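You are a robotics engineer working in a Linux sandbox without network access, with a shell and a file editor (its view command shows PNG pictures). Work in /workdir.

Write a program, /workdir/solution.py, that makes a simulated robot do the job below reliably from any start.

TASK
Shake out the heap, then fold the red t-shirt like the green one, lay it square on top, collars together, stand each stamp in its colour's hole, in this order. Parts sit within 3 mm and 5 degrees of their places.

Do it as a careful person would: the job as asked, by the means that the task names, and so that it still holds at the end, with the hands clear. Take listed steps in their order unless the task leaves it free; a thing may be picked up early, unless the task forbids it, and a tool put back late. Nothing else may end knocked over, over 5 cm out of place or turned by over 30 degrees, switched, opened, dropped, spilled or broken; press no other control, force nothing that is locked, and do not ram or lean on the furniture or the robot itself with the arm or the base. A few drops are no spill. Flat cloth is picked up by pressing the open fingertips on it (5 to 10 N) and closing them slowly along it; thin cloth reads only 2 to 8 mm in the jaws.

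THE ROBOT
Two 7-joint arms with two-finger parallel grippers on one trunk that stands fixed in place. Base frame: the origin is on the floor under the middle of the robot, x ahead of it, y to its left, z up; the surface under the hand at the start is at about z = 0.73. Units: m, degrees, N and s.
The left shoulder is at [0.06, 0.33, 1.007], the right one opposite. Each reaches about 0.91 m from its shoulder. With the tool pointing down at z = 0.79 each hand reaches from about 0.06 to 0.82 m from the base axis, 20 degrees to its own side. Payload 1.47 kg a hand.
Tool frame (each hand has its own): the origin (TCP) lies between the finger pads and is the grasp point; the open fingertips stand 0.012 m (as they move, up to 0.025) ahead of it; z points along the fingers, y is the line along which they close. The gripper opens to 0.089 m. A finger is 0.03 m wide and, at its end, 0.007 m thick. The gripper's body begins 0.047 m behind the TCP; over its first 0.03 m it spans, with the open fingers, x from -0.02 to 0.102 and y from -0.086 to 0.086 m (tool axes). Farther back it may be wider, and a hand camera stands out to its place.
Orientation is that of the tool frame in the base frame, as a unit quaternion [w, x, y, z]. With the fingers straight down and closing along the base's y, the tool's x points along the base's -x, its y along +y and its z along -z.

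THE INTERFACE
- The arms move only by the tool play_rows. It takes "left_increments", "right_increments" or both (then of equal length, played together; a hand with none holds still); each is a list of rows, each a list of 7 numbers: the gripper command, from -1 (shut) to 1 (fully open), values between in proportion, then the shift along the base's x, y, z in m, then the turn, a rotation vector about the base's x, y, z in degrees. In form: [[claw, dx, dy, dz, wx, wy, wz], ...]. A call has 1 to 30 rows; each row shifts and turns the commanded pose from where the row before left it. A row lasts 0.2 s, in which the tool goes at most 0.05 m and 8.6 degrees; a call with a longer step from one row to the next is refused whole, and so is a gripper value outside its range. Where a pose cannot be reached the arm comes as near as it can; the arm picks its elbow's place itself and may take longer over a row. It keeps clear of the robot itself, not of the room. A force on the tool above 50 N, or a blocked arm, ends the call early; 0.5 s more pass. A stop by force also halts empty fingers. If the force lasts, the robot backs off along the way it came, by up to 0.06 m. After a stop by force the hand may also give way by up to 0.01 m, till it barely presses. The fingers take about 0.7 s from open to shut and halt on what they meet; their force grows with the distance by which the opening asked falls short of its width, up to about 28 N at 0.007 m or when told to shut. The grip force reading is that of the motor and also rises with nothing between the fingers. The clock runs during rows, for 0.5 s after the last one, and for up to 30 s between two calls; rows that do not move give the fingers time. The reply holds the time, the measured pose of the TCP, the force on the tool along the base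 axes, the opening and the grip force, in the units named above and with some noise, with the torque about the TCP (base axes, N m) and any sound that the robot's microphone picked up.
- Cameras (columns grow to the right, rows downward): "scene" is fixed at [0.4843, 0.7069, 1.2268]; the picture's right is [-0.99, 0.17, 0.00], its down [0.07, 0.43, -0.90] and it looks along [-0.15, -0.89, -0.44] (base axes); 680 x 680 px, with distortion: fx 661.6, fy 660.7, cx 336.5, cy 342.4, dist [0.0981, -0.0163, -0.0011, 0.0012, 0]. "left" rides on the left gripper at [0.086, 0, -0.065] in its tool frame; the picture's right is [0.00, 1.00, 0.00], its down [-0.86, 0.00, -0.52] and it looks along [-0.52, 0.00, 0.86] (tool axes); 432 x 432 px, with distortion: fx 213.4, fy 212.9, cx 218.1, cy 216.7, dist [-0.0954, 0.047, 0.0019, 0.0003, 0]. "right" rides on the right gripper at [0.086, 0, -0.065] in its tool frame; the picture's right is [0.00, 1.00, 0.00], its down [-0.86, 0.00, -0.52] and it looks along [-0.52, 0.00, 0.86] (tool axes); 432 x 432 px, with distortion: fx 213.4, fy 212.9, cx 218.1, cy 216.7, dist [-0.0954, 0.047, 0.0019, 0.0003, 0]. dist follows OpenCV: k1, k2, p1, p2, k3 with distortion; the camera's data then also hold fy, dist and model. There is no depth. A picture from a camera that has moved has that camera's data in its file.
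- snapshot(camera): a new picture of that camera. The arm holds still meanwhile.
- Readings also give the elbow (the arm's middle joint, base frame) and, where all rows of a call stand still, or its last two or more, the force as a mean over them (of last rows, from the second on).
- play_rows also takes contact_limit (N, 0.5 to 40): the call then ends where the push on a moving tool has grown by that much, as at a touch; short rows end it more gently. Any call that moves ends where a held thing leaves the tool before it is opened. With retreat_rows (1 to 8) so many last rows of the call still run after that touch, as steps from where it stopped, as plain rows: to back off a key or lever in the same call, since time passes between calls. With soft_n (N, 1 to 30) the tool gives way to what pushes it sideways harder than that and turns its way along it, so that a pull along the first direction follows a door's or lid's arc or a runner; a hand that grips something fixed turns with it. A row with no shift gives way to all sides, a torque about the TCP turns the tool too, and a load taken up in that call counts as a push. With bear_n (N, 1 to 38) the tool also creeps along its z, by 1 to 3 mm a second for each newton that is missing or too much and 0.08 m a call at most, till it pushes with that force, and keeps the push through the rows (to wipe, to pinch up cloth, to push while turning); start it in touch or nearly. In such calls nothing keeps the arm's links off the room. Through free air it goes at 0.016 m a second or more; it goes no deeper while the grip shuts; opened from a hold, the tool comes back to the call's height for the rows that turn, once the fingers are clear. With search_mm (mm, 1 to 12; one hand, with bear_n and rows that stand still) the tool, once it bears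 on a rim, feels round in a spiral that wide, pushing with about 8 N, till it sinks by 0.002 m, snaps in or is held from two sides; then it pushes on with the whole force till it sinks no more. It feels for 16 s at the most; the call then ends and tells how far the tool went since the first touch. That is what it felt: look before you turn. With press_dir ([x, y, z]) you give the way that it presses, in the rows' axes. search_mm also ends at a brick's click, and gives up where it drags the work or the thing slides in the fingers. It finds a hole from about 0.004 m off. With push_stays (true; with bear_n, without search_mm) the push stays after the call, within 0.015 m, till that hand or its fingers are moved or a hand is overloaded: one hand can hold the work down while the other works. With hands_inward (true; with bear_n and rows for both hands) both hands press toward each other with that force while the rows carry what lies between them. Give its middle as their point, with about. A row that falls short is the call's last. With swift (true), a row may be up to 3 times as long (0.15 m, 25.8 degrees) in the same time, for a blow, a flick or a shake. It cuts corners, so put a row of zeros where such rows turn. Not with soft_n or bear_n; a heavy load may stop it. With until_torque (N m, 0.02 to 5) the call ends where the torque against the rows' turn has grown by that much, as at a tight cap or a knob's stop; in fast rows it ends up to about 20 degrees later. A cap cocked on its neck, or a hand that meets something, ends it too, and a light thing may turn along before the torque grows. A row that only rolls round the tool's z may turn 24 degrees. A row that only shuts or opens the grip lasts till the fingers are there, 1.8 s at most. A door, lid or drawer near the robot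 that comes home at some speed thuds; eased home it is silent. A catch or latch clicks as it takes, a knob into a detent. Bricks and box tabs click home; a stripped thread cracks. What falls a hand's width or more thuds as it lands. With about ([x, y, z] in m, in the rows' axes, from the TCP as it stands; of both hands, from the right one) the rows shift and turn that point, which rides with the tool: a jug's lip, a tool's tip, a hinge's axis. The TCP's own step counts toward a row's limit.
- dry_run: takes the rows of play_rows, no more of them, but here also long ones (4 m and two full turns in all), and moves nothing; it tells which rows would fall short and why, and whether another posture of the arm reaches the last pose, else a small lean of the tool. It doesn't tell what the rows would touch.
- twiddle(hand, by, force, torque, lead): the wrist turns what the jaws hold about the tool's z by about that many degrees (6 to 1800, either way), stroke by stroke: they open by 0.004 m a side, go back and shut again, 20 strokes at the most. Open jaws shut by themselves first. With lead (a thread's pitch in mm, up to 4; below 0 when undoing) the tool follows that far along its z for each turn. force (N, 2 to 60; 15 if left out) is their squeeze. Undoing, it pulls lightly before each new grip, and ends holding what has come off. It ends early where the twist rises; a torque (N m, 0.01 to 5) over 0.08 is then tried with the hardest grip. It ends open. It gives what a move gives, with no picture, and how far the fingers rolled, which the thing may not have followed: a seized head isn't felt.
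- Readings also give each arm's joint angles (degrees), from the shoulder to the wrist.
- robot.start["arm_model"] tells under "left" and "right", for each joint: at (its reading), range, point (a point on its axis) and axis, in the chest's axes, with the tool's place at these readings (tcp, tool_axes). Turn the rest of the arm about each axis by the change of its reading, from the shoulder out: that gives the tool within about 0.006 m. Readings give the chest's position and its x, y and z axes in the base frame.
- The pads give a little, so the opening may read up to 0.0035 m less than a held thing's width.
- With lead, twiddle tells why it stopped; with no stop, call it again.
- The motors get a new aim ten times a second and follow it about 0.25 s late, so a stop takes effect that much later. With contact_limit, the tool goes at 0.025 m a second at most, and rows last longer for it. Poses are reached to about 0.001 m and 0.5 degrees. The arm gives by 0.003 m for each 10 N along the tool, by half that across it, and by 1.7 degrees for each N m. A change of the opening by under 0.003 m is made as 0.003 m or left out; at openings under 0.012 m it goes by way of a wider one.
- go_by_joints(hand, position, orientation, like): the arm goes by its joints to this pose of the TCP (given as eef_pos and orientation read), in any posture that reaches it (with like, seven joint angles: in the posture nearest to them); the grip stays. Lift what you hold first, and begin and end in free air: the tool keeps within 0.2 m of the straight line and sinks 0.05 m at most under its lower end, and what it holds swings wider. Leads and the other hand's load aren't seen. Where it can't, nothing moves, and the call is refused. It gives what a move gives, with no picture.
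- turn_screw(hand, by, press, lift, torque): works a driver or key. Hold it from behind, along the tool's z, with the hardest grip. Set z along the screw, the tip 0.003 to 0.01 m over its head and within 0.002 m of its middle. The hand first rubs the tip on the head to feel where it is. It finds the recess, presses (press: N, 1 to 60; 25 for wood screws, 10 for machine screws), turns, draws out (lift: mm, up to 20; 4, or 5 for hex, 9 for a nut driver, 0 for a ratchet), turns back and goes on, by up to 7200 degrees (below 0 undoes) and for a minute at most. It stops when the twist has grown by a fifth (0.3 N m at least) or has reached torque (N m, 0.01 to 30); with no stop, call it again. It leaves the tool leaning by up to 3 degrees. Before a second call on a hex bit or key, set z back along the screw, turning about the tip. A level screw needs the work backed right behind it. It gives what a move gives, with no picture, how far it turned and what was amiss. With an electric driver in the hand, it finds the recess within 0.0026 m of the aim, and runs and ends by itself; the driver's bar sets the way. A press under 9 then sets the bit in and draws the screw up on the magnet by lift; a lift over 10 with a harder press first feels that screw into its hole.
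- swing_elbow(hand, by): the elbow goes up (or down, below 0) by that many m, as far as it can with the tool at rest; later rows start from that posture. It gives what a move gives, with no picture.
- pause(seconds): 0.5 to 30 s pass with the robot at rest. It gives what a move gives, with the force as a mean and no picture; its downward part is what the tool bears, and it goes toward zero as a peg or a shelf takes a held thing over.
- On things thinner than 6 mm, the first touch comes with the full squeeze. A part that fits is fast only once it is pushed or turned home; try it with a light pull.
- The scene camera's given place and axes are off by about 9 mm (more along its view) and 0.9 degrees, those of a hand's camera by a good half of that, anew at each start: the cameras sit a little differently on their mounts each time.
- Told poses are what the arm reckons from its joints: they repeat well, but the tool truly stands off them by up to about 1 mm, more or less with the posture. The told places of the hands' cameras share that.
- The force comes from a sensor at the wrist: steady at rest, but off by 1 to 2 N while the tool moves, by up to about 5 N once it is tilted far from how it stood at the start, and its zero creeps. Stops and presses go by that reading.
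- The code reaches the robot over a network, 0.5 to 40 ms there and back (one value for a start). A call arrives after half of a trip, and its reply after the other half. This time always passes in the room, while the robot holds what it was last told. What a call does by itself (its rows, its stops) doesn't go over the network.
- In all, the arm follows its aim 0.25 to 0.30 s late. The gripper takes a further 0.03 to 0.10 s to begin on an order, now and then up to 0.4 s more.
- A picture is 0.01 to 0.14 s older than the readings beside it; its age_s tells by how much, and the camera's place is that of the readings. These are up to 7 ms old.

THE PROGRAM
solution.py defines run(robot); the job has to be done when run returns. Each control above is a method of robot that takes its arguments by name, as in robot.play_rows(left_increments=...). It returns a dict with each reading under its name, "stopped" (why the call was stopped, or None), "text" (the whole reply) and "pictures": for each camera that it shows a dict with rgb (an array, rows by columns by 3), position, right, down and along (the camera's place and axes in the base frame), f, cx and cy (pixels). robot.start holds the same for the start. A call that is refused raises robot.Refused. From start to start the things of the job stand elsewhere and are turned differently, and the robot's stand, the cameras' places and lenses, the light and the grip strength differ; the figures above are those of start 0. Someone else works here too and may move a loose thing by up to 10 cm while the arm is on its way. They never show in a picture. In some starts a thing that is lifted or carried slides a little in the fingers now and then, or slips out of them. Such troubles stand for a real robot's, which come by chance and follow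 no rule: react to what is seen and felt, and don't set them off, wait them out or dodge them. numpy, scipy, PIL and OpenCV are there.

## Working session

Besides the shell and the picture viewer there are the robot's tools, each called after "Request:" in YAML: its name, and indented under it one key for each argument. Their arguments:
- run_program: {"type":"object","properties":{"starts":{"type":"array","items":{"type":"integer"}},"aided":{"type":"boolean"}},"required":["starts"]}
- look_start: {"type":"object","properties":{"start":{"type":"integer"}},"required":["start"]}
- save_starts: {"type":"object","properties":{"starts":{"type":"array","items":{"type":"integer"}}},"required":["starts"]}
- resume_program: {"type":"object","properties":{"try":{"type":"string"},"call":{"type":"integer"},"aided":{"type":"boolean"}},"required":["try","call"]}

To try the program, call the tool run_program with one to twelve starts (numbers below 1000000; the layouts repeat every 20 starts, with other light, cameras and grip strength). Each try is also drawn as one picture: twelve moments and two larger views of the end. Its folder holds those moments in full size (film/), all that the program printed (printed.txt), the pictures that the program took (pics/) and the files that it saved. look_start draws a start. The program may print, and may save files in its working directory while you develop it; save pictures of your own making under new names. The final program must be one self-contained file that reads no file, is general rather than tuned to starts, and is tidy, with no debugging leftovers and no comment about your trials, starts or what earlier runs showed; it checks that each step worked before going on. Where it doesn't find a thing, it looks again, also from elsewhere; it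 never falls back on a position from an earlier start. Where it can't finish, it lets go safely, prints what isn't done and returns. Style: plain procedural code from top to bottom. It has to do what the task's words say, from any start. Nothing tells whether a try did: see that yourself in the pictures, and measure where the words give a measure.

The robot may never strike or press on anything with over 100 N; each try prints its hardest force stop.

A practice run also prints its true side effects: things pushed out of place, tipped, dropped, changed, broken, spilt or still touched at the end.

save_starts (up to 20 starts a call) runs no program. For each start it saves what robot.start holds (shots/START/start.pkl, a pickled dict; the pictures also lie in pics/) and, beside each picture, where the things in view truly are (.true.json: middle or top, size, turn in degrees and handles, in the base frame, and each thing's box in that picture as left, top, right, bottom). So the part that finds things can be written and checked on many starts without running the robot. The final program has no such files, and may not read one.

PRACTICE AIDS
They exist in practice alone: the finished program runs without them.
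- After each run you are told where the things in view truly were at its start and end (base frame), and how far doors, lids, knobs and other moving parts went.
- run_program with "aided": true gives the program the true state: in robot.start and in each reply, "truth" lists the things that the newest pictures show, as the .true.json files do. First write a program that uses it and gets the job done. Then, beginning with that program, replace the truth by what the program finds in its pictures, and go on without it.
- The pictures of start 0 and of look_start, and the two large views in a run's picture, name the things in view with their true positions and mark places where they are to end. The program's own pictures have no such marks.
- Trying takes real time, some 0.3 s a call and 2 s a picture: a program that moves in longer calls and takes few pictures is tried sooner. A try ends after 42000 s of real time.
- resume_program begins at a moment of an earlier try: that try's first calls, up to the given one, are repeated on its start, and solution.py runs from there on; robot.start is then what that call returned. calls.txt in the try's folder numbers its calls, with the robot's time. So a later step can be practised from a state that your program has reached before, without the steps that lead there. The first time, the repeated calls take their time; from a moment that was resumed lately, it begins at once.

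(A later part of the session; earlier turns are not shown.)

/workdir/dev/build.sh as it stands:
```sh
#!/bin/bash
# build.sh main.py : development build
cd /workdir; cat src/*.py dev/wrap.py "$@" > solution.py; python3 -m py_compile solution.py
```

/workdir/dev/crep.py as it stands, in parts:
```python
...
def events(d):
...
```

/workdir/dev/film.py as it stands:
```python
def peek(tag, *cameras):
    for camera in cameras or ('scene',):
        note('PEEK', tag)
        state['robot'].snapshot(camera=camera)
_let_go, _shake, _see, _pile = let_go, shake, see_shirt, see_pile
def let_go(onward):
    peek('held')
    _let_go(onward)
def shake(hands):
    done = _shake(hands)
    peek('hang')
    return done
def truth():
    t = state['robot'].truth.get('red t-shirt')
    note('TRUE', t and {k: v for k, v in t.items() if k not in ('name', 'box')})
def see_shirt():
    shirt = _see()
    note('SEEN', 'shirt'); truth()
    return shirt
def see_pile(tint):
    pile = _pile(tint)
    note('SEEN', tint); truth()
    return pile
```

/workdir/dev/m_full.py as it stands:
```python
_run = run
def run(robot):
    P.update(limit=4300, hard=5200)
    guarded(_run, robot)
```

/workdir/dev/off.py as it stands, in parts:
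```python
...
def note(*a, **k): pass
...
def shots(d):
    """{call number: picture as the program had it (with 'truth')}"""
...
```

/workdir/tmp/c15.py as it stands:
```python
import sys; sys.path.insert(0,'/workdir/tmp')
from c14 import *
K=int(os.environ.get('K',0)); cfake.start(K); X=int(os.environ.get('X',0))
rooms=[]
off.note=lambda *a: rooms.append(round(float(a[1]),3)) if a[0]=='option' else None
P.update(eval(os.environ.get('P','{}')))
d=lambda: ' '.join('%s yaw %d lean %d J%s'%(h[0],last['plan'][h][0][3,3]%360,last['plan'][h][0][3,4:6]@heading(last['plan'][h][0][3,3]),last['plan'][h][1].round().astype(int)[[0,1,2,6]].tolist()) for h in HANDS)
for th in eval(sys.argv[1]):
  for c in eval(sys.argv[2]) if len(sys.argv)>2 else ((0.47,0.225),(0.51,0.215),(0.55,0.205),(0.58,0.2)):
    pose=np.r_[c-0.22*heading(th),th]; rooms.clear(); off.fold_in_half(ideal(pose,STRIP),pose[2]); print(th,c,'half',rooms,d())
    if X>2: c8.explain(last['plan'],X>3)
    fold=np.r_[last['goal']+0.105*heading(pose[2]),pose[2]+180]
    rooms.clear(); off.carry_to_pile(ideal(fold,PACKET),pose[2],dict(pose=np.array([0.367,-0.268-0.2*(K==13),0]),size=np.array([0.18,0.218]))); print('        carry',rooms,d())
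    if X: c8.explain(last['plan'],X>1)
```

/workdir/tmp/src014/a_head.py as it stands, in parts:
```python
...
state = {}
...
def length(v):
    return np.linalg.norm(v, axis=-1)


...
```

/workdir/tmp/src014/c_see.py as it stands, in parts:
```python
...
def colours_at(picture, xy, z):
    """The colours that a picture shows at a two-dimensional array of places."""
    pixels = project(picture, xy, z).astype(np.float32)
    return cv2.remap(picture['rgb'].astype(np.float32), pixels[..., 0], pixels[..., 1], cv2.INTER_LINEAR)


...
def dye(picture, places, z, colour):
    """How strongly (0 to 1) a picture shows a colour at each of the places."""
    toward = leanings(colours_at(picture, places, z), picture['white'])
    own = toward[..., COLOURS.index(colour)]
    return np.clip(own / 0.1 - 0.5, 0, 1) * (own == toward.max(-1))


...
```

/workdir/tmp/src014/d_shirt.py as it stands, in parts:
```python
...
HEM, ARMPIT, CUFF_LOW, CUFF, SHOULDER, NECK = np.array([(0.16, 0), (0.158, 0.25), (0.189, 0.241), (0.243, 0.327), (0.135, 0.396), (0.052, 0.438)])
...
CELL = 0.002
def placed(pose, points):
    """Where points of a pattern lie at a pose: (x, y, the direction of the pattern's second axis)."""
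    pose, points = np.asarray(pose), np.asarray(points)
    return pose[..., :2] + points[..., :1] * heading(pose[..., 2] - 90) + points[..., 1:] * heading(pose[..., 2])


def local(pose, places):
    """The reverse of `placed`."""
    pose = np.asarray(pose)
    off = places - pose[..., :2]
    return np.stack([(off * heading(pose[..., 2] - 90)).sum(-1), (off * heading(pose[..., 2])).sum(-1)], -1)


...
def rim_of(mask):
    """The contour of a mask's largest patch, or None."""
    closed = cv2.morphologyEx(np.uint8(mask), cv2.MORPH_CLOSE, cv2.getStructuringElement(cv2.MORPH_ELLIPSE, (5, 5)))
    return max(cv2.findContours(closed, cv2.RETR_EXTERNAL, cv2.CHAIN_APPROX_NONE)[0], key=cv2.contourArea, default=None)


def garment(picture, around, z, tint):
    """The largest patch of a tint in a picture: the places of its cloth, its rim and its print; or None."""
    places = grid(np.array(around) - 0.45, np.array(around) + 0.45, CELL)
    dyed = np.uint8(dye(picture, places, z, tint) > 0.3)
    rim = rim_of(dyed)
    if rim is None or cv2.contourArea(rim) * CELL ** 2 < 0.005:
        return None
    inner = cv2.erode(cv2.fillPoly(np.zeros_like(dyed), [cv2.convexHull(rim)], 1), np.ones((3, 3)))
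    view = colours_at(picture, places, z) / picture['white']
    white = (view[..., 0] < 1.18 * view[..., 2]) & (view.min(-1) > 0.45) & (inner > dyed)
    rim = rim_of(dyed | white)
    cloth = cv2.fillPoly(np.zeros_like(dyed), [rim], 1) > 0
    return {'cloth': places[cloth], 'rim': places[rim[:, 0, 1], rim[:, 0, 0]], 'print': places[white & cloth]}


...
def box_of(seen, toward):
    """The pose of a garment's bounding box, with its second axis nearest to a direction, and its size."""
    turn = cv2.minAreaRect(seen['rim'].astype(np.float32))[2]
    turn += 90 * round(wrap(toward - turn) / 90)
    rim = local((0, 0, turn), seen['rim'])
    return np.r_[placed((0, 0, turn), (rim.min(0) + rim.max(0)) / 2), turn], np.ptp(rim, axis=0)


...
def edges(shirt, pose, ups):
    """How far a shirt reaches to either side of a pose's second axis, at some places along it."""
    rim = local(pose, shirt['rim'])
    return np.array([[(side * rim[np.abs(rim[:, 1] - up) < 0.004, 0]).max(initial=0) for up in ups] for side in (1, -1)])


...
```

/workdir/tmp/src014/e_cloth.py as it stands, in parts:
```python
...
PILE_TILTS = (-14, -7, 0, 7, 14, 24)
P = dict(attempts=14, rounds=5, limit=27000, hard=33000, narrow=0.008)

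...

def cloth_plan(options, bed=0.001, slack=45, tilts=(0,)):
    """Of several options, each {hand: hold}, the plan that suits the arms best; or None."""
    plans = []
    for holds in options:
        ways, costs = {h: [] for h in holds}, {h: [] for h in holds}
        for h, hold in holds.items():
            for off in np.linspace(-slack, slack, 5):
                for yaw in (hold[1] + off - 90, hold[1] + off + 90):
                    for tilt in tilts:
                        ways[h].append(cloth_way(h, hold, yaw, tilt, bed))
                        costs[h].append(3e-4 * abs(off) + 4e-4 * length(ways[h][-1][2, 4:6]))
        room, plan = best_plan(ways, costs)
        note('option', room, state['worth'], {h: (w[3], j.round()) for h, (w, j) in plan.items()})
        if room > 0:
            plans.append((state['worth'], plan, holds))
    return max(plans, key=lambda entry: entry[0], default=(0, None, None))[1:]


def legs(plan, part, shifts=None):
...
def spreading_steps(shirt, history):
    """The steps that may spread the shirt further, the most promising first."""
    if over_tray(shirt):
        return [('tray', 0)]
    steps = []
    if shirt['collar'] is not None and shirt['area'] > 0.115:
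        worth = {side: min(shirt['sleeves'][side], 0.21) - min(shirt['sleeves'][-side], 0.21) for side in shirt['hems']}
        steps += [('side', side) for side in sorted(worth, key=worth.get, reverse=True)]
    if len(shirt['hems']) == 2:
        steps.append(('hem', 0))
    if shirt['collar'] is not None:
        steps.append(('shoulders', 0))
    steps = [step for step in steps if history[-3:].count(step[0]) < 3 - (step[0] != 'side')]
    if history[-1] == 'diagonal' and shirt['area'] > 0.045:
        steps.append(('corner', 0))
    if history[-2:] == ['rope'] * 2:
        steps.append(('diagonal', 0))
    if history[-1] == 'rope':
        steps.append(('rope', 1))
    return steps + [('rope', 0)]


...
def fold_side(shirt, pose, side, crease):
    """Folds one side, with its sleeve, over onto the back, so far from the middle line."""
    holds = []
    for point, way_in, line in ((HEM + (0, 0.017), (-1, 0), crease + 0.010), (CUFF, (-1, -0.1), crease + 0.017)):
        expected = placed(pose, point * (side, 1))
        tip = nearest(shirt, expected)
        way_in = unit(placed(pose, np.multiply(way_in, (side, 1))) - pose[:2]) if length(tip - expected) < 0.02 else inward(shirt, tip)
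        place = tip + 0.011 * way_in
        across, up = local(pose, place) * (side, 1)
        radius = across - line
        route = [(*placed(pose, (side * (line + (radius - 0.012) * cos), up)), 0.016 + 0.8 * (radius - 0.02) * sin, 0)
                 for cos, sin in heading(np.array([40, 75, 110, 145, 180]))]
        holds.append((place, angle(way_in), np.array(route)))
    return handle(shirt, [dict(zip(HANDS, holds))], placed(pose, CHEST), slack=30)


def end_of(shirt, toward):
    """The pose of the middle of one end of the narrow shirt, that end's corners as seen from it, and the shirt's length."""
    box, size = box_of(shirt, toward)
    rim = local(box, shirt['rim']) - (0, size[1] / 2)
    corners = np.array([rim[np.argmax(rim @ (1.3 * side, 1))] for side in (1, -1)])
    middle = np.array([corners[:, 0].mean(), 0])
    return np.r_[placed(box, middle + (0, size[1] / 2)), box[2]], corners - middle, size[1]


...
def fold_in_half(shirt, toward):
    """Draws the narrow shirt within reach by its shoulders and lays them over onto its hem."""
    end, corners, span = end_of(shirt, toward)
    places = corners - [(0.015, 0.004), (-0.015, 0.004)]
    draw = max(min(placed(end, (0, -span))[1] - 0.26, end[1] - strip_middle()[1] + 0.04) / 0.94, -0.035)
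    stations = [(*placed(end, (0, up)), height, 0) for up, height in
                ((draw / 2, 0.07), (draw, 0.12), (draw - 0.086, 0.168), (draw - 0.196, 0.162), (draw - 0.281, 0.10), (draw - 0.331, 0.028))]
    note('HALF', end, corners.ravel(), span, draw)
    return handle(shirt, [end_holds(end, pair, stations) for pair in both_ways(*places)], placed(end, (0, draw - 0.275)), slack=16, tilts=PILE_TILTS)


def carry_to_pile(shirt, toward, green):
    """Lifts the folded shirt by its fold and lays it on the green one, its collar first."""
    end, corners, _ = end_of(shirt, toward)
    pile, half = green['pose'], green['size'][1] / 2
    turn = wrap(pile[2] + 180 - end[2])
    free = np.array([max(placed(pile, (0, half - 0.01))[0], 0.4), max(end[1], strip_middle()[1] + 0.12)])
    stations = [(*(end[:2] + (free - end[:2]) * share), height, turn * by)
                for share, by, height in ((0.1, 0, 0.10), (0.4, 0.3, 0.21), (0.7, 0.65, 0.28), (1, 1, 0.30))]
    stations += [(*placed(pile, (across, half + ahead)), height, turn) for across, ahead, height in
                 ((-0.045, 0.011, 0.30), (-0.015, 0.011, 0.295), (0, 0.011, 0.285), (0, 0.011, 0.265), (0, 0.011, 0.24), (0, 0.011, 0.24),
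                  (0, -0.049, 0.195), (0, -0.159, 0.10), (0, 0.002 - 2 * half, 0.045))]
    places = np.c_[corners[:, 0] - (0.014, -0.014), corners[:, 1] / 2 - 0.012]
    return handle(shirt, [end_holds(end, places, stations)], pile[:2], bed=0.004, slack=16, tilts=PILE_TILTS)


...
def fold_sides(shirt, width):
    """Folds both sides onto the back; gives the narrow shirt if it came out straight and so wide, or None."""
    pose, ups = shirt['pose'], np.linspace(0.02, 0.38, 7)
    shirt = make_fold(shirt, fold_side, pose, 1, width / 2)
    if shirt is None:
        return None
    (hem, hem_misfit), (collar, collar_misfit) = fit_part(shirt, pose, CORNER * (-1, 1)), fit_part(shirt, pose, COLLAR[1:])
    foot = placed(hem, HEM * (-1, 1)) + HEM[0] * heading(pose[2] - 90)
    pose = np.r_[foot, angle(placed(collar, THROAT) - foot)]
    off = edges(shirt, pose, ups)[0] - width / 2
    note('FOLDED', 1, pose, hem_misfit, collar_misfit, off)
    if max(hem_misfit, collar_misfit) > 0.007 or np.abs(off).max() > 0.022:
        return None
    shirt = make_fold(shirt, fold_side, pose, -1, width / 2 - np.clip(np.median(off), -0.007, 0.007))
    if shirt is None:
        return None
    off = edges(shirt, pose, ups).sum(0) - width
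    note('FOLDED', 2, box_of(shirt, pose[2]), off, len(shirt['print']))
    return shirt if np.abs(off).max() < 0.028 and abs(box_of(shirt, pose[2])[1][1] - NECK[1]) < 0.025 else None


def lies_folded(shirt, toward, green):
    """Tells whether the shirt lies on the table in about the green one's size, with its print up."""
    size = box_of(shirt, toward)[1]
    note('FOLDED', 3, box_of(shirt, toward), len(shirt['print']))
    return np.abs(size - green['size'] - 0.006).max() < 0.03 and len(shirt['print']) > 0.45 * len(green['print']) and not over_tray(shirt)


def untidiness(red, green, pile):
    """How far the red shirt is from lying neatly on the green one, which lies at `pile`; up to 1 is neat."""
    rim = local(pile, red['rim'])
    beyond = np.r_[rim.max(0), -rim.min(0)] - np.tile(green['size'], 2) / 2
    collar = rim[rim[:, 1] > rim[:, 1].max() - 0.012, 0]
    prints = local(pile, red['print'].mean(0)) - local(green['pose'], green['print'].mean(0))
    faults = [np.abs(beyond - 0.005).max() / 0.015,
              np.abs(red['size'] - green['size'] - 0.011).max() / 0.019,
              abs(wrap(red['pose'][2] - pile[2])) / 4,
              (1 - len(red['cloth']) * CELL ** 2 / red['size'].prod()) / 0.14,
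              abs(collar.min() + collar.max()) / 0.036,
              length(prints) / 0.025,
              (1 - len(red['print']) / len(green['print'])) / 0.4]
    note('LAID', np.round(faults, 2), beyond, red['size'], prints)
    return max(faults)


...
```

View /workdir/tmp/a.png

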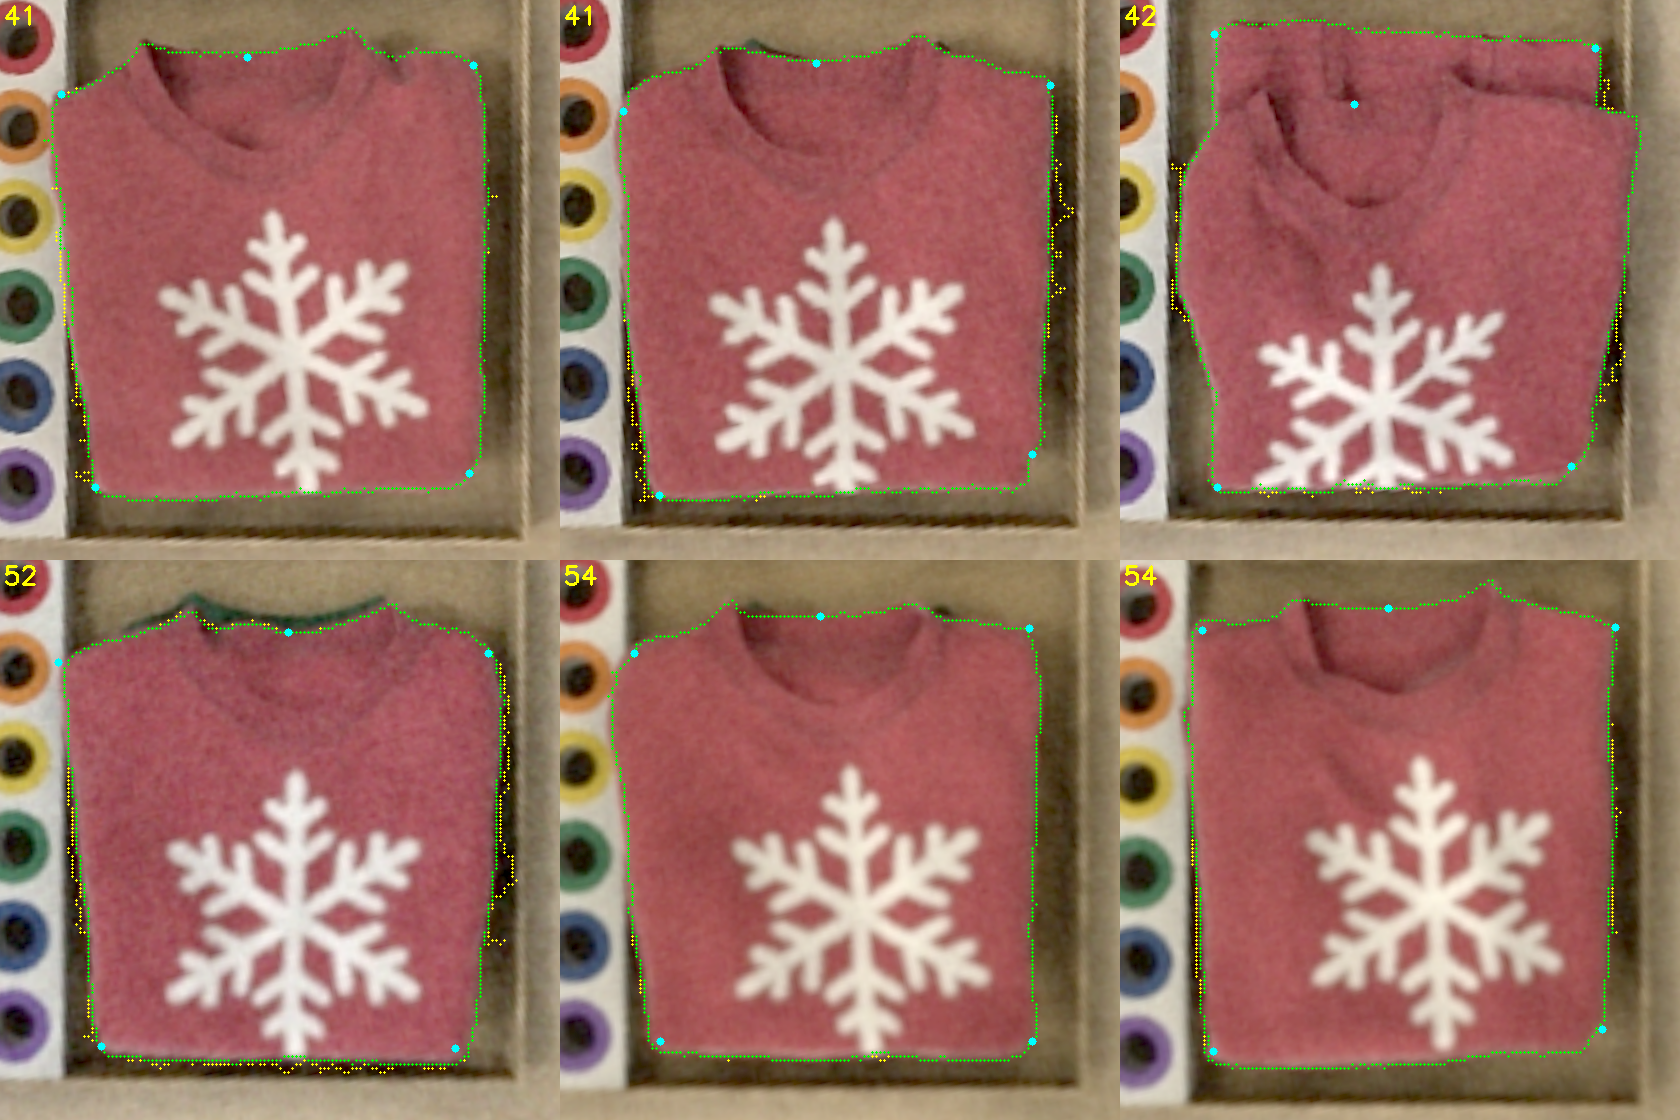

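```bash
cd /workdir; python3 - <<'E'
import re
def sub(f,a,b):
    s=open(f).read(); assert s.count(a)==1,(f,a,s.count(a)); open(f,'w').write(s.replace(a,b))
f='src/d_shirt.py'
sub(f,"""    dyed = np.uint8(dye(picture, places, z, tint) > 0.3)
    rim = rim_of(dyed)
    if rim is None or cv2.contourArea(rim) * CELL ** 2 < 0.005:
        return None
    inner = cv2.erode(cv2.fillPoly(np.zeros_like(dyed), [cv2.convexHull(rim)], 1), np.ones((3, 3)))
    view = colours_at(picture, places, z) / picture['white']
""","""    view, tinted = colours_at(picture, places, z) / picture['white'], dye(picture, places, z, tint) > 0.3
    depth = np.abs(view[..., 0] - view[..., 1])
    dyed = np.uint8(tinted & (depth > 0.3 * depth[tinted].sum() / max(tinted.sum(), 1)))
    rim = rim_of(dyed)
    if rim is None or cv2.contourArea(rim) * CELL ** 2 < 0.005:
        return None
    inner = cv2.erode(cv2.fillPoly(np.zeros_like(dyed), [cv2.convexHull(rim)], 1), np.ones((3, 3)))
""")
f='src/e_cloth.py'
sub(f,"narrow=0.008","narrow=0.014")
sub(f,"""def cloth_plan(options, bed=0.001, slack=45, tilts=(0,)):
    \"\"\"Of several options, each {hand: hold}, the plan that suits the arms best; or None.\"\"\"
""","""def cloth_plan(options, bed=0.001, slack=45, tilts=(0,)):
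    \"\"\"Of several options, each {hand: hold}, the plan that suits the arms best; or None.

    The fingers close up to `slack` degrees off the hold's direction, or farther off where nothing else works.
    \"\"\"
""")
sub(f,"""            plans.append((state['worth'], plan, holds))
    return max(""","""            plans.append((state['worth'], plan, holds))
    if not plans and slack < 40:
        return cloth_plan(options, bed, slack + 18, tilts)
    return max(""")
sub(f,"""        worth = {side: min(shirt['sleeves'][side], 0.21) - min(shirt['sleeves'][-side], 0.21) for side in shirt['hems']}
        steps += [('side', side) for side in sorted(worth, key=worth.get, reverse=True)]
    if len(shirt['hems']) == 2:
        steps.append(('hem', 0))
    if shirt['collar'] is not None:
        steps.append(('shoulders', 0))
    steps = [step for step in steps if history[-3:].count(step[0]) < 3 - (step[0] != 'side')]
""","""        steps += [('side', side) for side in sorted(shirt['hems'], key=lambda side: 0.002 * side - min(shirt['sleeves'][side], 0.21))]
    if shirt['area'] > 0.11 or history[-1] == 'diagonal':
        steps += [('hem', 0)] * (len(shirt['hems']) == 2) + [('shoulders', 0)] * (shirt['collar'] is not None)
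    steps = [(step, side) for step, side in steps if (history[-4:] != [step] * 4 if step == 'side' else step not in history[-2:])]
""")
sub(f,"crease + 0.010), (CUFF, (-1, -0.1), crease + 0.017))","crease + 0.013), (CUFF, (-1, -0.1), crease + 0.008))")
sub(f,"""def end_of(shirt, toward):
    \"\"\"The pose of the middle of one end of the narrow shirt, that end's corners as seen from it, and the shirt's length.\"\"\"
    box, size = box_of(shirt, toward)
    rim = local(box, shirt['rim']) - (0, size[1] / 2)
    corners = np.array([rim[np.argmax(rim @ (1.3 * side, 1))] for side in (1, -1)])
    middle = np.array([corners[:, 0].mean(), 0])
    return np.r_[placed(box, middle + (0, size[1] / 2)), box[2]], corners - middle, size[1]
""","""def end_of(shirt, toward, inset):
    \"\"\"The pose of the middle of one end of the narrow shirt, two places to hold as seen from there, and the shirt's length.\"\"\"
    box, size = box_of(shirt, toward)
    sides = edges(shirt, box, [size[1] / 2 - 0.036])[:, 0]
    end = np.r_[placed(box, ((sides[0] - sides[1]) / 2, size[1] / 2)), box[2]]
    rim, half = local(end, shirt['rim']), max(sides.mean() - 0.014, 0.064)
    depth = np.mean([rim[np.abs(rim[:, 0] - across) < 0.004, 1].max(initial=-0.03) for across in (half, -half)])
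    return end, np.array([(half, depth - inset), (-half, depth - inset)]), size[1]
""")
sub(f,"""    end, corners, span = end_of(shirt, toward)
    places = corners - [(0.015, 0.004), (-0.015, 0.004)]
""","""    end, places, span = end_of(shirt, toward, 0.015)
""")
sub(f,"note('HALF', end, corners.ravel(), span, draw)","note('HALF', end, places.ravel(), span, draw)")
sub(f,"    end, corners, _ = end_of(shirt, toward)\n","    end, places, _ = end_of(shirt, toward, 0.011)\n")
sub(f,"    places = np.c_[corners[:, 0] - (0.014, -0.014), corners[:, 1] / 2 - 0.012]\n","")
sub(f,"""((-0.045, 0.011, 0.30), (-0.015, 0.011, 0.295), (0, 0.011, 0.285), (0, 0.011, 0.265), (0, 0.011, 0.24), (0, 0.011, 0.24),
                  (0, -0.049, 0.195), (0, -0.159, 0.10), (0, 0.002 - 2 * half, 0.045))]""","""((-0.045, 0.015, 0.30), (-0.015, 0.015, 0.295), (0, 0.015, 0.285), (0, 0.015, 0.265), (0, 0.015, 0.24), (0, 0.015, 0.24),
                  (0, -0.045, 0.195), (0, -0.155, 0.10), (0, 0.006 - 2 * half, 0.045))]""")
sub(f,"pose, -1, width / 2 - np.clip(","pose, -1, width / 2 - 0.005 - np.clip(")
sub(f,"""np.abs(beyond - 0.005).max() / 0.015,
              np.abs(red['size'] - green['size'] - 0.011).max() / 0.019,""","""np.abs(beyond).max() / 0.017,
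              np.abs(red['size'] - green['size'] - 0.005).max() / 0.018,""")
sub(f,"np.abs(size - green['size'] - 0.006).max() < 0.03","np.abs(size - green['size']).max() < 0.03")
E
cat tmp/c14.py; cat > tmp/c26.py <<'E'
"""end_of and plans on the real strips/packets, and the green size: c26.py RUN"""
import sys; sys.path.insert(0,'/workdir/dev')
from crep import *
run=sys.argv[1]; ims=[]
for d in sorted(glob.glob(f'runs/{run}_start*')):
    S=shots(d); ev=events(d)
    for i,(n,lab) in enumerate(ev):
        p=S[n]
        if lab.startswith('seen green'):
            t=p['truth']['folded green t-shirt']; g=garment(p,t['centre'][:2],0.745,'green'); b,s=box_of(g,0); print(d[-2:],'green',b-(*t['centre'][:2],t['yaw']+90),s)
        if lab.startswith('seen shirt half') or lab.startswith('seen shirt fold') and ev[i-2][1].startswith('seen shirt fold'):
            sh=garment(p,p['truth']['red t-shirt']['centre'][:2],0.734,'red'); end,pl,span=end_of(sh,247,0.015 if 'fold' in lab else 0.011)
            print(d[-2:],lab,end,pl.ravel(),span)
E
python3 tmp/c26.py 014
```

```text
"""Feasibility of half fold and carry for ideal strips."""
import sys; sys.path.insert(0,'/workdir/dev'); sys.path.insert(0,'/workdir/tmp')
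import off, cfake, c8
from off import *
def ideal(pose,corners):
    rim=placed(pose,along(np.r_[corners,corners[:1]],0.002)); return dict(rim=rim,cloth=rim,print=rim)
W=0.087
STRIP=np.array([(W,0),(W,0.419),(0.052,0.44),(0,0.425),(-0.052,0.44),(-W,0.419),(-W,0)])
PACKET=np.array([(W,0),(W,0.205),(0.052,0.226),(0,0.21),(-0.052,0.226),(-W,0.205),(-W,0)])
last={}
def h2(shirt, options, goal, hang=0, stretch=0.0, shaken=None, **planning):
    plans=[]
    _bp=off.best_plan
    def bp(w,c):
        r,p=_bp(w,c); plans.append((r,p)); return r,p
    off.best_plan=bp; cloth_plan(options,**planning); off.best_plan=_bp
    r,p=max(plans,key=lambda e:e[0]); last.update(room=r,plan=p,goal=goal)
    return True
off.handle=h2; off.note=lambda *a:None
if __name__=='__main__':
  K=int(sys.argv[1]); cfake.start(K)
  for pose in ((0.535,0.425,257),(0.56,0.44,257),(0.62,0.41,243),(0.65,0.395,244),(0.575,0.42,250)):
    pose=np.array(pose)-(0.015,0.2*(K==13),0); off.fold_in_half(ideal(pose,STRIP),pose[2]); print(pose,'half',round(last['room'],3),[last['plan'][h][0][3,4:6].round() for h in HANDS]); len(sys.argv)>2 and c8.explain(last['plan'])
    fold=np.r_[last['goal']+0.105*heading(pose[2]),pose[2]+180]
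    for way in 'FC':
        P['way']=way; off.carry_to_pile(ideal(fold,PACKET),pose[2],np.array([0.367,-0.268-0.2*(K==13),0])); print('  carry',way,round(last['room'],3),[last['plan'][h][0][3,4:6].round() for h in HANDS]); len(sys.argv)>2 and c8.explain(last['plan'])
41 green [0. 0. 1.] [0.18 0.22]
41 seen shirt fold [   0.451     0.008  -117.2161] [ 0.079  -0.0343 -0.079  -0.0343] 0.4377836824232863
41 seen shirt half [   0.4662    0.0382 -113.3852] [ 0.0829 -0.0184 -0.0829 -0.0184] 0.21874766107702143
41 green [-0.001  0.     1.   ] [0.18  0.218]
41 green [0. 0. 1.] [0.18 0.22]
41 seen shirt fold [   0.459     0.002  -115.9249] [ 0.0817 -0.0324 -0.0817 -0.0324] 0.44056536400928425
41 seen shirt half [   0.4738    0.0369 -114.6769] [ 0.0846 -0.0152 -0.0846 -0.0152] 0.2243695137847724
41 green [-0.001  0.     1.   ] [0.18  0.218]
42 green [-0.001 -0.002  1.   ] [0.18  0.218]
42 seen shirt fold [   0.3996    0.0138 -113.0851] [ 0.0707 -0.0306 -0.0707 -0.0306] 0.443010909203553
42 seen shirt half [  0.4172   0.0068 251.9958] [ 0.0771 -0.0142 -0.0771 -0.0142] 0.22325524784771567
42 green [-0.001 -0.002  1.   ] [0.18  0.218]
42 green [-0.001 -0.002  1.   ] [0.18  0.218]
42 seen shirt fold [   0.4478    0.0186 -118.0092] [ 0.0814 -0.0316 -0.0814 -0.0316] 0.44049696648083575
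42 seen shirt half [   0.4561    0.0365 -115.4634] [ 0.08   -0.0158 -0.08   -0.0158] 0.23104633521096196
42 green [-0.001 -0.002  1.   ] [0.18  0.218]
44 green [0. 0. 1.] [0.18 0.22]
44 seen shirt fold [  0.3844   0.019  249.2744] [ 0.0803 -0.0311 -0.0803 -0.0311] 0.43877563791977564
44 seen shirt half [  0.386    0.0148 250.71  ] [ 0.0847 -0.0137 -0.0847 -0.0137] 0.21085795763682108
44 green [0.001 0.    1.   ] [0.18  0.218]
44 green [0.001 0.    1.   ] [0.18  0.218]
44 seen shirt fold [   0.4239    0.005  -118.706 ] [ 0.0684 -0.0298 -0.0684 -0.0298] 0.44218181809220397
44 seen shirt half [   0.4369    0.0451 -118.951 ] [ 0.0792 -0.0127 -0.0792 -0.0127] 0.21309871583831452
44 green [0. 0. 1.] [0.18 0.22]
51 green [-0.001  0.     1.   ] [0.18  0.218]
51 seen shirt fold [   0.4118    0.0216 -116.5651] [ 0.0822 -0.0324 -0.0822 -0.0324] 0.4454246508514671
51 seen shirt half [   0.4198    0.0316 -116.5651] [ 0.083  -0.0186 -0.083  -0.0186] 0.2084015352113664
51 green [0. 0. 1.] [0.18  0.216]
52 green [-0.002 -0.002  1.   ] [0.18 0.22]
52 seen shirt fold [  0.3939   0.0253 247.3801] [ 0.0816 -0.0305 -0.0816 -0.0305] 0.43953855330411007
52 seen shirt half [  0.4019   0.021  252.5252] [ 0.0825 -0.0183 -0.0825 -0.0183] 0.20702060125129107
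52 green [-0.001 -0.002  1.   ] [0.18  0.218]
54 green [-0.001  0.001  1.   ] [0.178 0.218]
54 seen shirt fold [   0.4738   -0.0022 -113.344 ] [ 0.0791 -0.0345 -0.0791 -0.0345] 0.44403292184801507
54 seen shirt half [   0.4725    0.0355 -119.0546] [ 0.0809 -0.0126 -0.0809 -0.0126] 0.21892787184319734
54 green [-0.001  0.001  1.   ] [0.178 0.218]
54 green [-0.001  0.001  1.   ] [0.178 0.218]
54 seen shirt fold [  0.4731  -0.0075 247.8337] [ 0.0766 -0.0342 -0.0766 -0.0342] 0.4388305784393087
54 seen shirt half [  0.4799   0.0321 247.4428] [ 0.0859 -0.0195 -0.0859 -0.0195] 0.21436490925255847
54 green [-0.001  0.001  1.   ] [0.178 0.218]
55 green [ 0.    -0.001  1.   ] [0.178 0.216]
55 seen shirt fold [  0.4012   0.0087 252.5973] [ 0.0726 -0.0269 -0.0726 -0.0269] 0.44071008979447535
55 seen shirt half [  0.3904   0.0141 250.56  ] [ 0.0809 -0.013  -0.0809 -0.013 ] 0.21023137512940612
55 green [-0.001  0.     1.   ] [0.18  0.218]
56 green [-0.001  0.     1.   ] [0.18  0.218]
56 seen shirt fold [  0.4663  -0.0069 247.3802] [ 0.0804 -0.0345 -0.0804 -0.0345] 0.4410769687062611
56 seen shirt half [  0.479    0.027  248.1986] [ 0.0853 -0.0132 -0.0853 -0.0132] 0.2157779933983637
56 green [-0.001  0.     1.   ] [0.18  0.218]
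57 green [-0.001 -0.002  1.   ] [0.18  0.218]
57 seen shirt fold [   0.46     -0.0043 -113.0089] [ 0.0675 -0.0282 -0.0675 -0.0282] 0.4434020106271084
57 seen shirt half X [   0.46     -0.0043 -113.0089] [ 0.0675 -0.0242 -0.0675 -0.0242] 0.4434020106271084
59 green [0. 0. 1.] [0.18  0.216]
59 seen shirt fold [  0.3918   0.016  247.1095] [ 0.0698 -0.0294 -0.0698 -0.0294] 0.4418722405544043
59 seen shirt half [  0.3929   0.0167 247.3194] [ 0.0809 -0.018  -0.0809 -0.018 ] 0.2117731890998163
59 green [0. 0. 1.] [0.18  0.216]
73 green [-0.003  0.     1.   ] [0.18  0.218]
73 seen shirt fold [   0.4139    0.0135 -119.6631] [ 0.0694 -0.0271 -0.0694 -0.0271] 0.4452249151379178
73 seen shirt half X [   0.4056    0.0031 -119.2378] [ 0.071  -0.0237 -0.071  -0.0237] 0.44630999414801475
73 seen shirt half [   0.4178    0.0308 -120.2564] [ 0.0781 -0.0152 -0.0781 -0.0152] 0.22688593121623546
73 green [-0.003  0.     1.   ] [0.18  0.218]
73 green [-0.003 -0.001  1.   ] [0.182 0.218]
73 seen shirt fold [  0.4031   0.0247 250.9065] [ 0.0749 -0.0251 -0.0749 -0.0251] 0.4381100847809629
73 seen shirt half [  0.3916   0.0092 254.4385] [ 0.0808 -0.016  -0.0808 -0.016 ] 0.2235931501775441
73 green [-0.003  0.     1.   ] [0.18  0.218]
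```

```bash
cd /workdir; sed -i 's/^W=0.087/W=0.080/' tmp/c14.py; dev/build.sh dev/film.py dev/m_full.py; (OMP_NUM_THREADS=1 python3 tmp/c15.py "(240,247,253)" > tmp/o1.txt 2>&1 &  OMP_NUM_THREADS=1 K=13 python3 tmp/c15.py "(240,247,253)" > tmp/o2.txt 2>&1; wait); cat tmp/o1.txt tmp/o2.txt
```

```text
240 (0.47, 0.225) half [0.03, -0.063] l yaw 330 lean 14 J[115, -60, -65, -116] r yaw 134 lean 14 J[102, 40, -77, 50]
        carry [0.009] l yaw 314 lean 13 J[-15, -46, 61, 138] r yaw 150 lean 14 J[-1, 19, 43, 71]
240 (0.51, 0.215) half [0.022, -0.056] l yaw 330 lean 14 J[110, -41, -67, -126] r yaw 134 lean 14 J[92, 42, -72, 49]
        carry [0.01] l yaw 314 lean 13 J[-29, -41, 67, 132] r yaw 158 lean 14 J[-9, 33, 54, 71]
240 (0.55, 0.205) half [0.025, -0.059] l yaw 330 lean 14 J[117, -37, -76, -131] r yaw 134 lean 14 J[58, 27, -31, 61]
        carry [0.012] l yaw 314 lean 13 J[-42, -37, 75, 129] r yaw 150 lean 14 J[-4, 37, 48, 75]
240 (0.58, 0.2) half [0.017, -0.059] l yaw 346 lean 7 J[-53, 22, 92, -132] r yaw 134 lean 14 J[52, 30, -27, 60]
        carry [0.011] l yaw 314 lean 13 J[33, -4, 0, 162] r yaw 150 lean 14 J[0, 41, 43, 72]
247 (0.47, 0.225) half [0.018, -0.051] l yaw 353 lean 14 J[46, -17, 0, -129] r yaw 157 lean 14 J[7, 24, 35, 63]
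        carry [0.009] l yaw 321 lean 14 J[-19, -41, 67, 150] r yaw 157 lean 14 J[1, 21, 39, 62]
247 (0.51, 0.215) half [0.017, -0.061] l yaw 352 lean 13 J[43, -10, 0, -132] r yaw 140 lean 14 J[33, 23, 0, 65]
        carry [0.008] l yaw 321 lean 14 J[-32, -37, 74, 145] r yaw 157 lean 14 J[-9, 34, 52, 69]
247 (0.55, 0.205) half [0.016, -0.057] l yaw 352 lean 6 J[-50, 22, 93, -121] r yaw 140 lean 14 J[30, 28, 0, 63]
        carry [0.011] l yaw 321 lean 14 J[-46, -33, 82, 143] r yaw 157 lean 14 J[-3, 39, 45, 66]
247 (0.58, 0.2) half [0.013, -0.052] l yaw 353 lean 7 J[-39, 22, 81, -124] r yaw 141 lean 14 J[28, 33, 0, 62]
        carry [0.0] l yaw 173 lean -24 J[38, -2, 0, 58] r yaw 173 lean 14 J[62, 52, -55, 16]
253 (0.47, 0.225) half [0.015, -0.068] l yaw 351 lean 14 J[46, -13, 0, -131] r yaw 163 lean 13 J[36, 24, 0, 47]
        carry [0.008] l yaw 327 lean 14 J[-25, -37, 73, 160] r yaw 163 lean 13 J[3, 23, 35, 55]
253 (0.51, 0.215) half [0.019, -0.056] l yaw 359 lean 14 J[43, -6, 0, -125] r yaw 147 lean 7 J[34, 25, 0, 64]
        carry [0.009] l yaw 327 lean 14 J[-38, -33, 80, 157] r yaw 163 lean 13 J[-7, 36, 49, 62]
253 (0.55, 0.205) half [0.012, -0.052] l yaw 359 lean 14 J[41, 1, 0, -128] r yaw 147 lean 7 J[31, 30, 0, 61]
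        carry [0.003] l yaw 335 lean 0 J[114, 36, -83, 165] r yaw 163 lean 13 J[0, 42, 42, 59]
253 (0.58, 0.2) half [0.007, -0.043] l yaw 359 lean 14 J[39, 5, 0, -131] r yaw 147 lean 7 J[30, 35, 0, 60]
        carry [0.003] l yaw 335 lean 0 J[105, 37, -78, 163] r yaw 163 lean 13 J[4, 47, 38, 56]
240 (0.47, 0.225) half [0.029, -0.057] l yaw 330 lean 14 J[115, -60, -65, -116] r yaw 134 lean 14 J[39, 14, 0, 75]
        carry [0.014] l yaw 314 lean 13 J[-15, -46, 61, 138] r yaw 134 lean 0 J[-4, 17, 50, 101]
240 (0.51, 0.215) half [0.028, -0.053] l yaw 330 lean 14 J[110, -42, -67, -126] r yaw 134 lean 14 J[35, 18, 0, 72]
        carry [0.01] l yaw 314 lean 13 J[-29, -41, 67, 132] r yaw 134 lean 0 J[5, 22, 39, 97]
240 (0.55, 0.205) half [0.024, -0.046] l yaw 330 lean 14 J[117, -37, -76, -131] r yaw 134 lean 14 J[5, 26, 31, 80]
        carry [0.013] l yaw 314 lean 13 J[36, -9, 0, 166] r yaw 134 lean 0 J[11, 27, 31, 93]
240 (0.58, 0.2) half [0.018, -0.048] l yaw 346 lean 7 J[-53, 22, 93, -132] r yaw 134 lean 14 J[8, 30, 27, 78]
        carry [0.013] l yaw 314 lean 13 J[33, -4, 0, 162] r yaw 134 lean 0 J[14, 31, 26, 91]
247 (0.47, 0.225) half [0.03, -0.051] l yaw 353 lean 14 J[46, -17, 0, -129] r yaw 141 lean 14 J[37, 18, 0, 67]
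        carry [0.013] l yaw 321 lean 14 J[-19, -41, 67, 150] r yaw 141 lean 0 J[-4, 18, 48, 91]
247 (0.51, 0.215) half [0.02, -0.048] l yaw 352 lean 13 J[43, -10, 0, -132] r yaw 140 lean 7 J[36, 21, 0, 70]
        carry [0.01] l yaw 321 lean 14 J[-32, -37, 74, 145] r yaw 141 lean 0 J[4, 23, 37, 87]
247 (0.55, 0.205) half [-0.026, -0.046, 0.023, -0.052] l yaw 10 lean 14 J[42, -2, 0, -114] r yaw 122 lean 14 J[6, 28, 29, 89]
        carry [0.007] l yaw 321 lean 14 J[-46, -33, 82, 143] r yaw 141 lean 0 J[10, 28, 29, 84]
247 (0.58, 0.2) half [-0.012, -0.044, 0.021, -0.044] l yaw 11 lean 14 J[40, 3, 0, -116] r yaw 123 lean 14 J[8, 32, 26, 87]
        carry [-0.024, 0.034] l yaw 303 lean 14 J[35, 0, 0, 150] r yaw 123 lean 14 J[-5, 39, 45, 96]
253 (0.47, 0.225) half [0.021, -0.047] l yaw 351 lean 14 J[46, -13, 0, -131] r yaw 147 lean 7 J[38, 20, 0, 66]
        carry [0.012] l yaw 327 lean 14 J[-25, -37, 73, 160] r yaw 147 lean 0 J[-2, 19, 44, 83]
253 (0.51, 0.215) half [-0.006, -0.048, 0.03, -0.048] l yaw 0 lean 14 J[43, -5, 0, -124] r yaw 129 lean 14 J[6, 27, 30, 85]
        carry [0.009] l yaw 327 lean 14 J[-38, -33, 80, 157] r yaw 147 lean 0 J[5, 24, 34, 79]
253 (0.55, 0.205) half [0.012, -0.046] l yaw 359 lean 14 J[41, 1, 0, -128] r yaw 147 lean 7 J[31, 30, 0, 61]
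        carry [-0.025, 0.021] l yaw 309 lean 14 J[39, 0, 0, 163] r yaw 129 lean 7 J[9, 30, 27, 87]
253 (0.58, 0.2) half [0.007, -0.041] l yaw 359 lean 14 J[39, 5, 0, -131] r yaw 147 lean 7 J[30, 35, 0, 60]
        carry [-0.025, 0.03] l yaw 309 lean 14 J[36, 4, 0, 160] r yaw 129 lean 14 J[-3, 42, 42, 88]
```

```bash
cd /workdir; cat dev/build.sh; cat dev/log.py 2>/dev/null | head -90; ls dev; (OMP_NUM_THREADS=1 timeout 550 python3 dev/cfake.py 0 1 > tmp/o1.txt 2>&1; grep "STEP\|Error\|Trace\|LAID\|FOLDED" tmp/o1.txt | cut -c1-200)
```

```text
#!/bin/bash
# build.sh main.py : development build
cd /workdir; cat src/*.py dev/wrap.py "$@" > solution.py; python3 -m py_compile solution.py
base.py
build.sh
cfake.py
crep.py
e1.py
e2.py
e3.py
e4.py
events.py
fake.py
film.py
ids.py
kfake.py
kin.py
m_full.py
m_stamps.py
off.py
sheet.py
show.py
srep.py
steps.sh
vis.py
wrap.py
STEP rope True 0
STEP rope True 1
STEP diagonal True 0
STEP shoulders True 0
STEP side None -1
STEP side True 1
STEP fold True
FOLDED 1 [   0.5719    0.4126 -112.5763] 0.000511984 0.0016448213 [0.0013 0.0019 0.0008 0.0014 0.0036 0.0043 0.0013]
STEP fold True
FOLDED 2 (array([   0.4861,    0.2113, -112.801 ]), array([0.1688, 0.4428])) [ 0.0015 -0.0018  0.0011 -0.0015  0.0008  0.      0.    ] 0
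STEP half True
FOLDED 3 (array([   0.4585,    0.1145, -114.9285]), array([0.1987, 0.2064])) 1556
STEP pile True
LAID [ 1.53  1.18  0.66  1.29  0.28  1.03 -0.24] [ 0.026  -0.0181  0.002   0.0041] [0.2063 0.2074] [-0.0027 -0.0256]
STEP tray True 0
STEP rope True 0
STEP rope True 1
STEP diagonal True 0
STEP shoulders True 0
STEP side None -1
STEP side None 1
STEP hem None 0
STEP rope True 0
STEP rope True 1
STEP diagonal True 0
STEP shoulders True 0
STEP side None -1
STEP side True 1
STEP fold True
FOLDED 1 [   0.5742    0.4156 -112.4869] 0.00054421526 0.0017308211 [ 0.0006 -0.0005  0.0003  0.001  -0.0001  0.0011  0.0011]
STEP fold True
FOLDED 2 (array([  0.4898,   0.216 , 247.7824]), array([0.169 , 0.4384])) [-0.0026  0.0003 -0.0026 -0.0015  0.0008  0.0008  0.    ] 0
STEP half True
FOLDED 3 (array([  0.4519,   0.1219, 248.1986]), array([0.1705, 0.2109])) 1542
STEP pile True
LAID [ 1.18  1.06  0.    0.96  0.78  1.28 -0.15] [ 0.002 -0.02   0.004  0.006] [0.186 0.206] [-0.0035 -0.0317]
STEP tray True 0
STEP rope True 0
STEP rope True 1
STEP diagonal True 0
STEP corner True 0
STEP rope True 0
STEP rope True 1
STEP diagonal True 0
STEP corner True 0
STEP rope True 0
STEP rope True 1
STEP diagonal True 0
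STEP shoulders True 0
STEP side None -1
STEP side True 1
STEP side True -1
STEP fold True
FOLDED 1 [   0.5811    0.41   -114.3504] 0.00077143527 0.00162622 [ 0.0019 -0.0001  0.0003  0.0001  0.0015  0.0009  0.0015]
STEP fold True
FOLDED 2 (array([   0.4905,    0.2106, -114.5849]), array([0.1684, 0.444 ])) [ 0.0005  0.0005 -0.0013 -0.003   0.0015 -0.0021 -0.0011] 0
STEP half True
FOLDED 3 (array([   0.4656,    0.111 , -115.7099]), array([0.2076, 0.2103])) 1636
STEP pile True
LAID [ 0.94  0.94  0.    1.42  0.17  0.43 -0.27] [ 0.016 -0.002  0.006 -0.002] [0.202 0.216] [-0.0076 -0.0076]
STEP tray True 0
STEP rope True 0
STEP rope True 1
STEP diagonal True 0
STEP shoulders True 0
STEP side None -1
STEP side True 1
STEP fold True
FOLDED 1 [   0.5683    0.4157 -112.1615] 0.0007193378 0.0018783483 [-0.0014 -0.0003 -0.0011  0.      0.0019  0.0004  0.0011]
STEP fold True
FOLDED 2 (array([   0.4873,    0.2145, -112.3062]), array([0.169 , 0.4376])) [-0.0037  0.0008 -0.0018 -0.0011  0.0004 -0.0004 -0.0029] 0
STEP half True
FOLDED 3 (array([   0.4482,    0.1232, -113.9625]), array([0.1716, 0.2083])) 1526
STEP pile True
LAID [1.41 1.39 0.39 1.01 0.56 1.13 0.12] [-0.012 -0.024  0.018  0.006] [0.1825 0.2   ] [-0.0034 -0.0281]
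```

```bash
cd /workdir; cat dev/wrap.py; rm -rf tmp/src015; cp -r src tmp/src015; dev/build.sh dev/film.py dev/m_full.py
```

```text
# ================= development only
import pickle as _pickle
np.set_printoptions(precision=4, suppress=True, linewidth=250)
def note(*a):
    with open('log.txt', 'a') as f:
        print('  *', *[round(v, 4) if isinstance(v, float) else v for v in a], file=f)
class Logged:
    def __init__(s, robot):
        s.robot, s.start, s.Refused, s.n, s.t, s.truth = robot, robot.start, robot.Refused, 0, robot.start.get('t', 0), {}
        s.keep(robot.start)
        note('began', time.time())
    def keep(s, r):
        for th in r.get('truth', []):
            s.truth[th['name']] = th
    def __getattr__(s, name):
        def f(**kw):
            t = time.time()
            try:
                r = getattr(s.robot, name)(**kw)
            except s.Refused as e:
                note('REFUSED', name, e); raise
            s.n += 1
            s.keep(r)
            with open('calls.pkl', 'ab') as o:
                _pickle.dump((name, kw, {k: v for k, v in r.items() if k != 'pictures'}, {k: state.get(k) for k in ('mount', 'white', 'wall', 'rings')}), o)
            with open('log.txt', 'a') as o:
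                if 't' in r:
                    n = max([len(v) for k, v in kw.items() if k.endswith('increments')] + [0])
                    print('#%d %s n=%d t=%.1f dt=%.1f real=%.0f' % (s.n, name, n, r['t'], r['t'] - s.t, time.time() - t),
                          *[f"| {h[0]} {np.array(r[h+'_eef_pos'])} w={r[h+'_width']} F={r[h+'_force']} J={np.round(r[h+'_joint angles']).astype(int).tolist()}"
                            for h in HANDS if kw.get('hand') == h or h + '_increments' in kw], file=o)
                    s.t = r['t']
                    for line in r['text'].split('\n'):
                        if not line.startswith(('t:', 'left_', 'right_', 'chest', 'left joints allow', 'right joints allow')):
                            print('   >', line, file=o)
                else:
                    print('#%d SNAP %s' % (s.n, kw.get('camera')), file=o)
            return r
        return f
def guarded(job, robot):
    import traceback
    robot = Logged(robot)
    try:
        job(robot)
    except Exception:
        note('CRASH', traceback.format_exc()); print('CRASH', traceback.format_exc()[-300:])
    note('ended', time.time())
```

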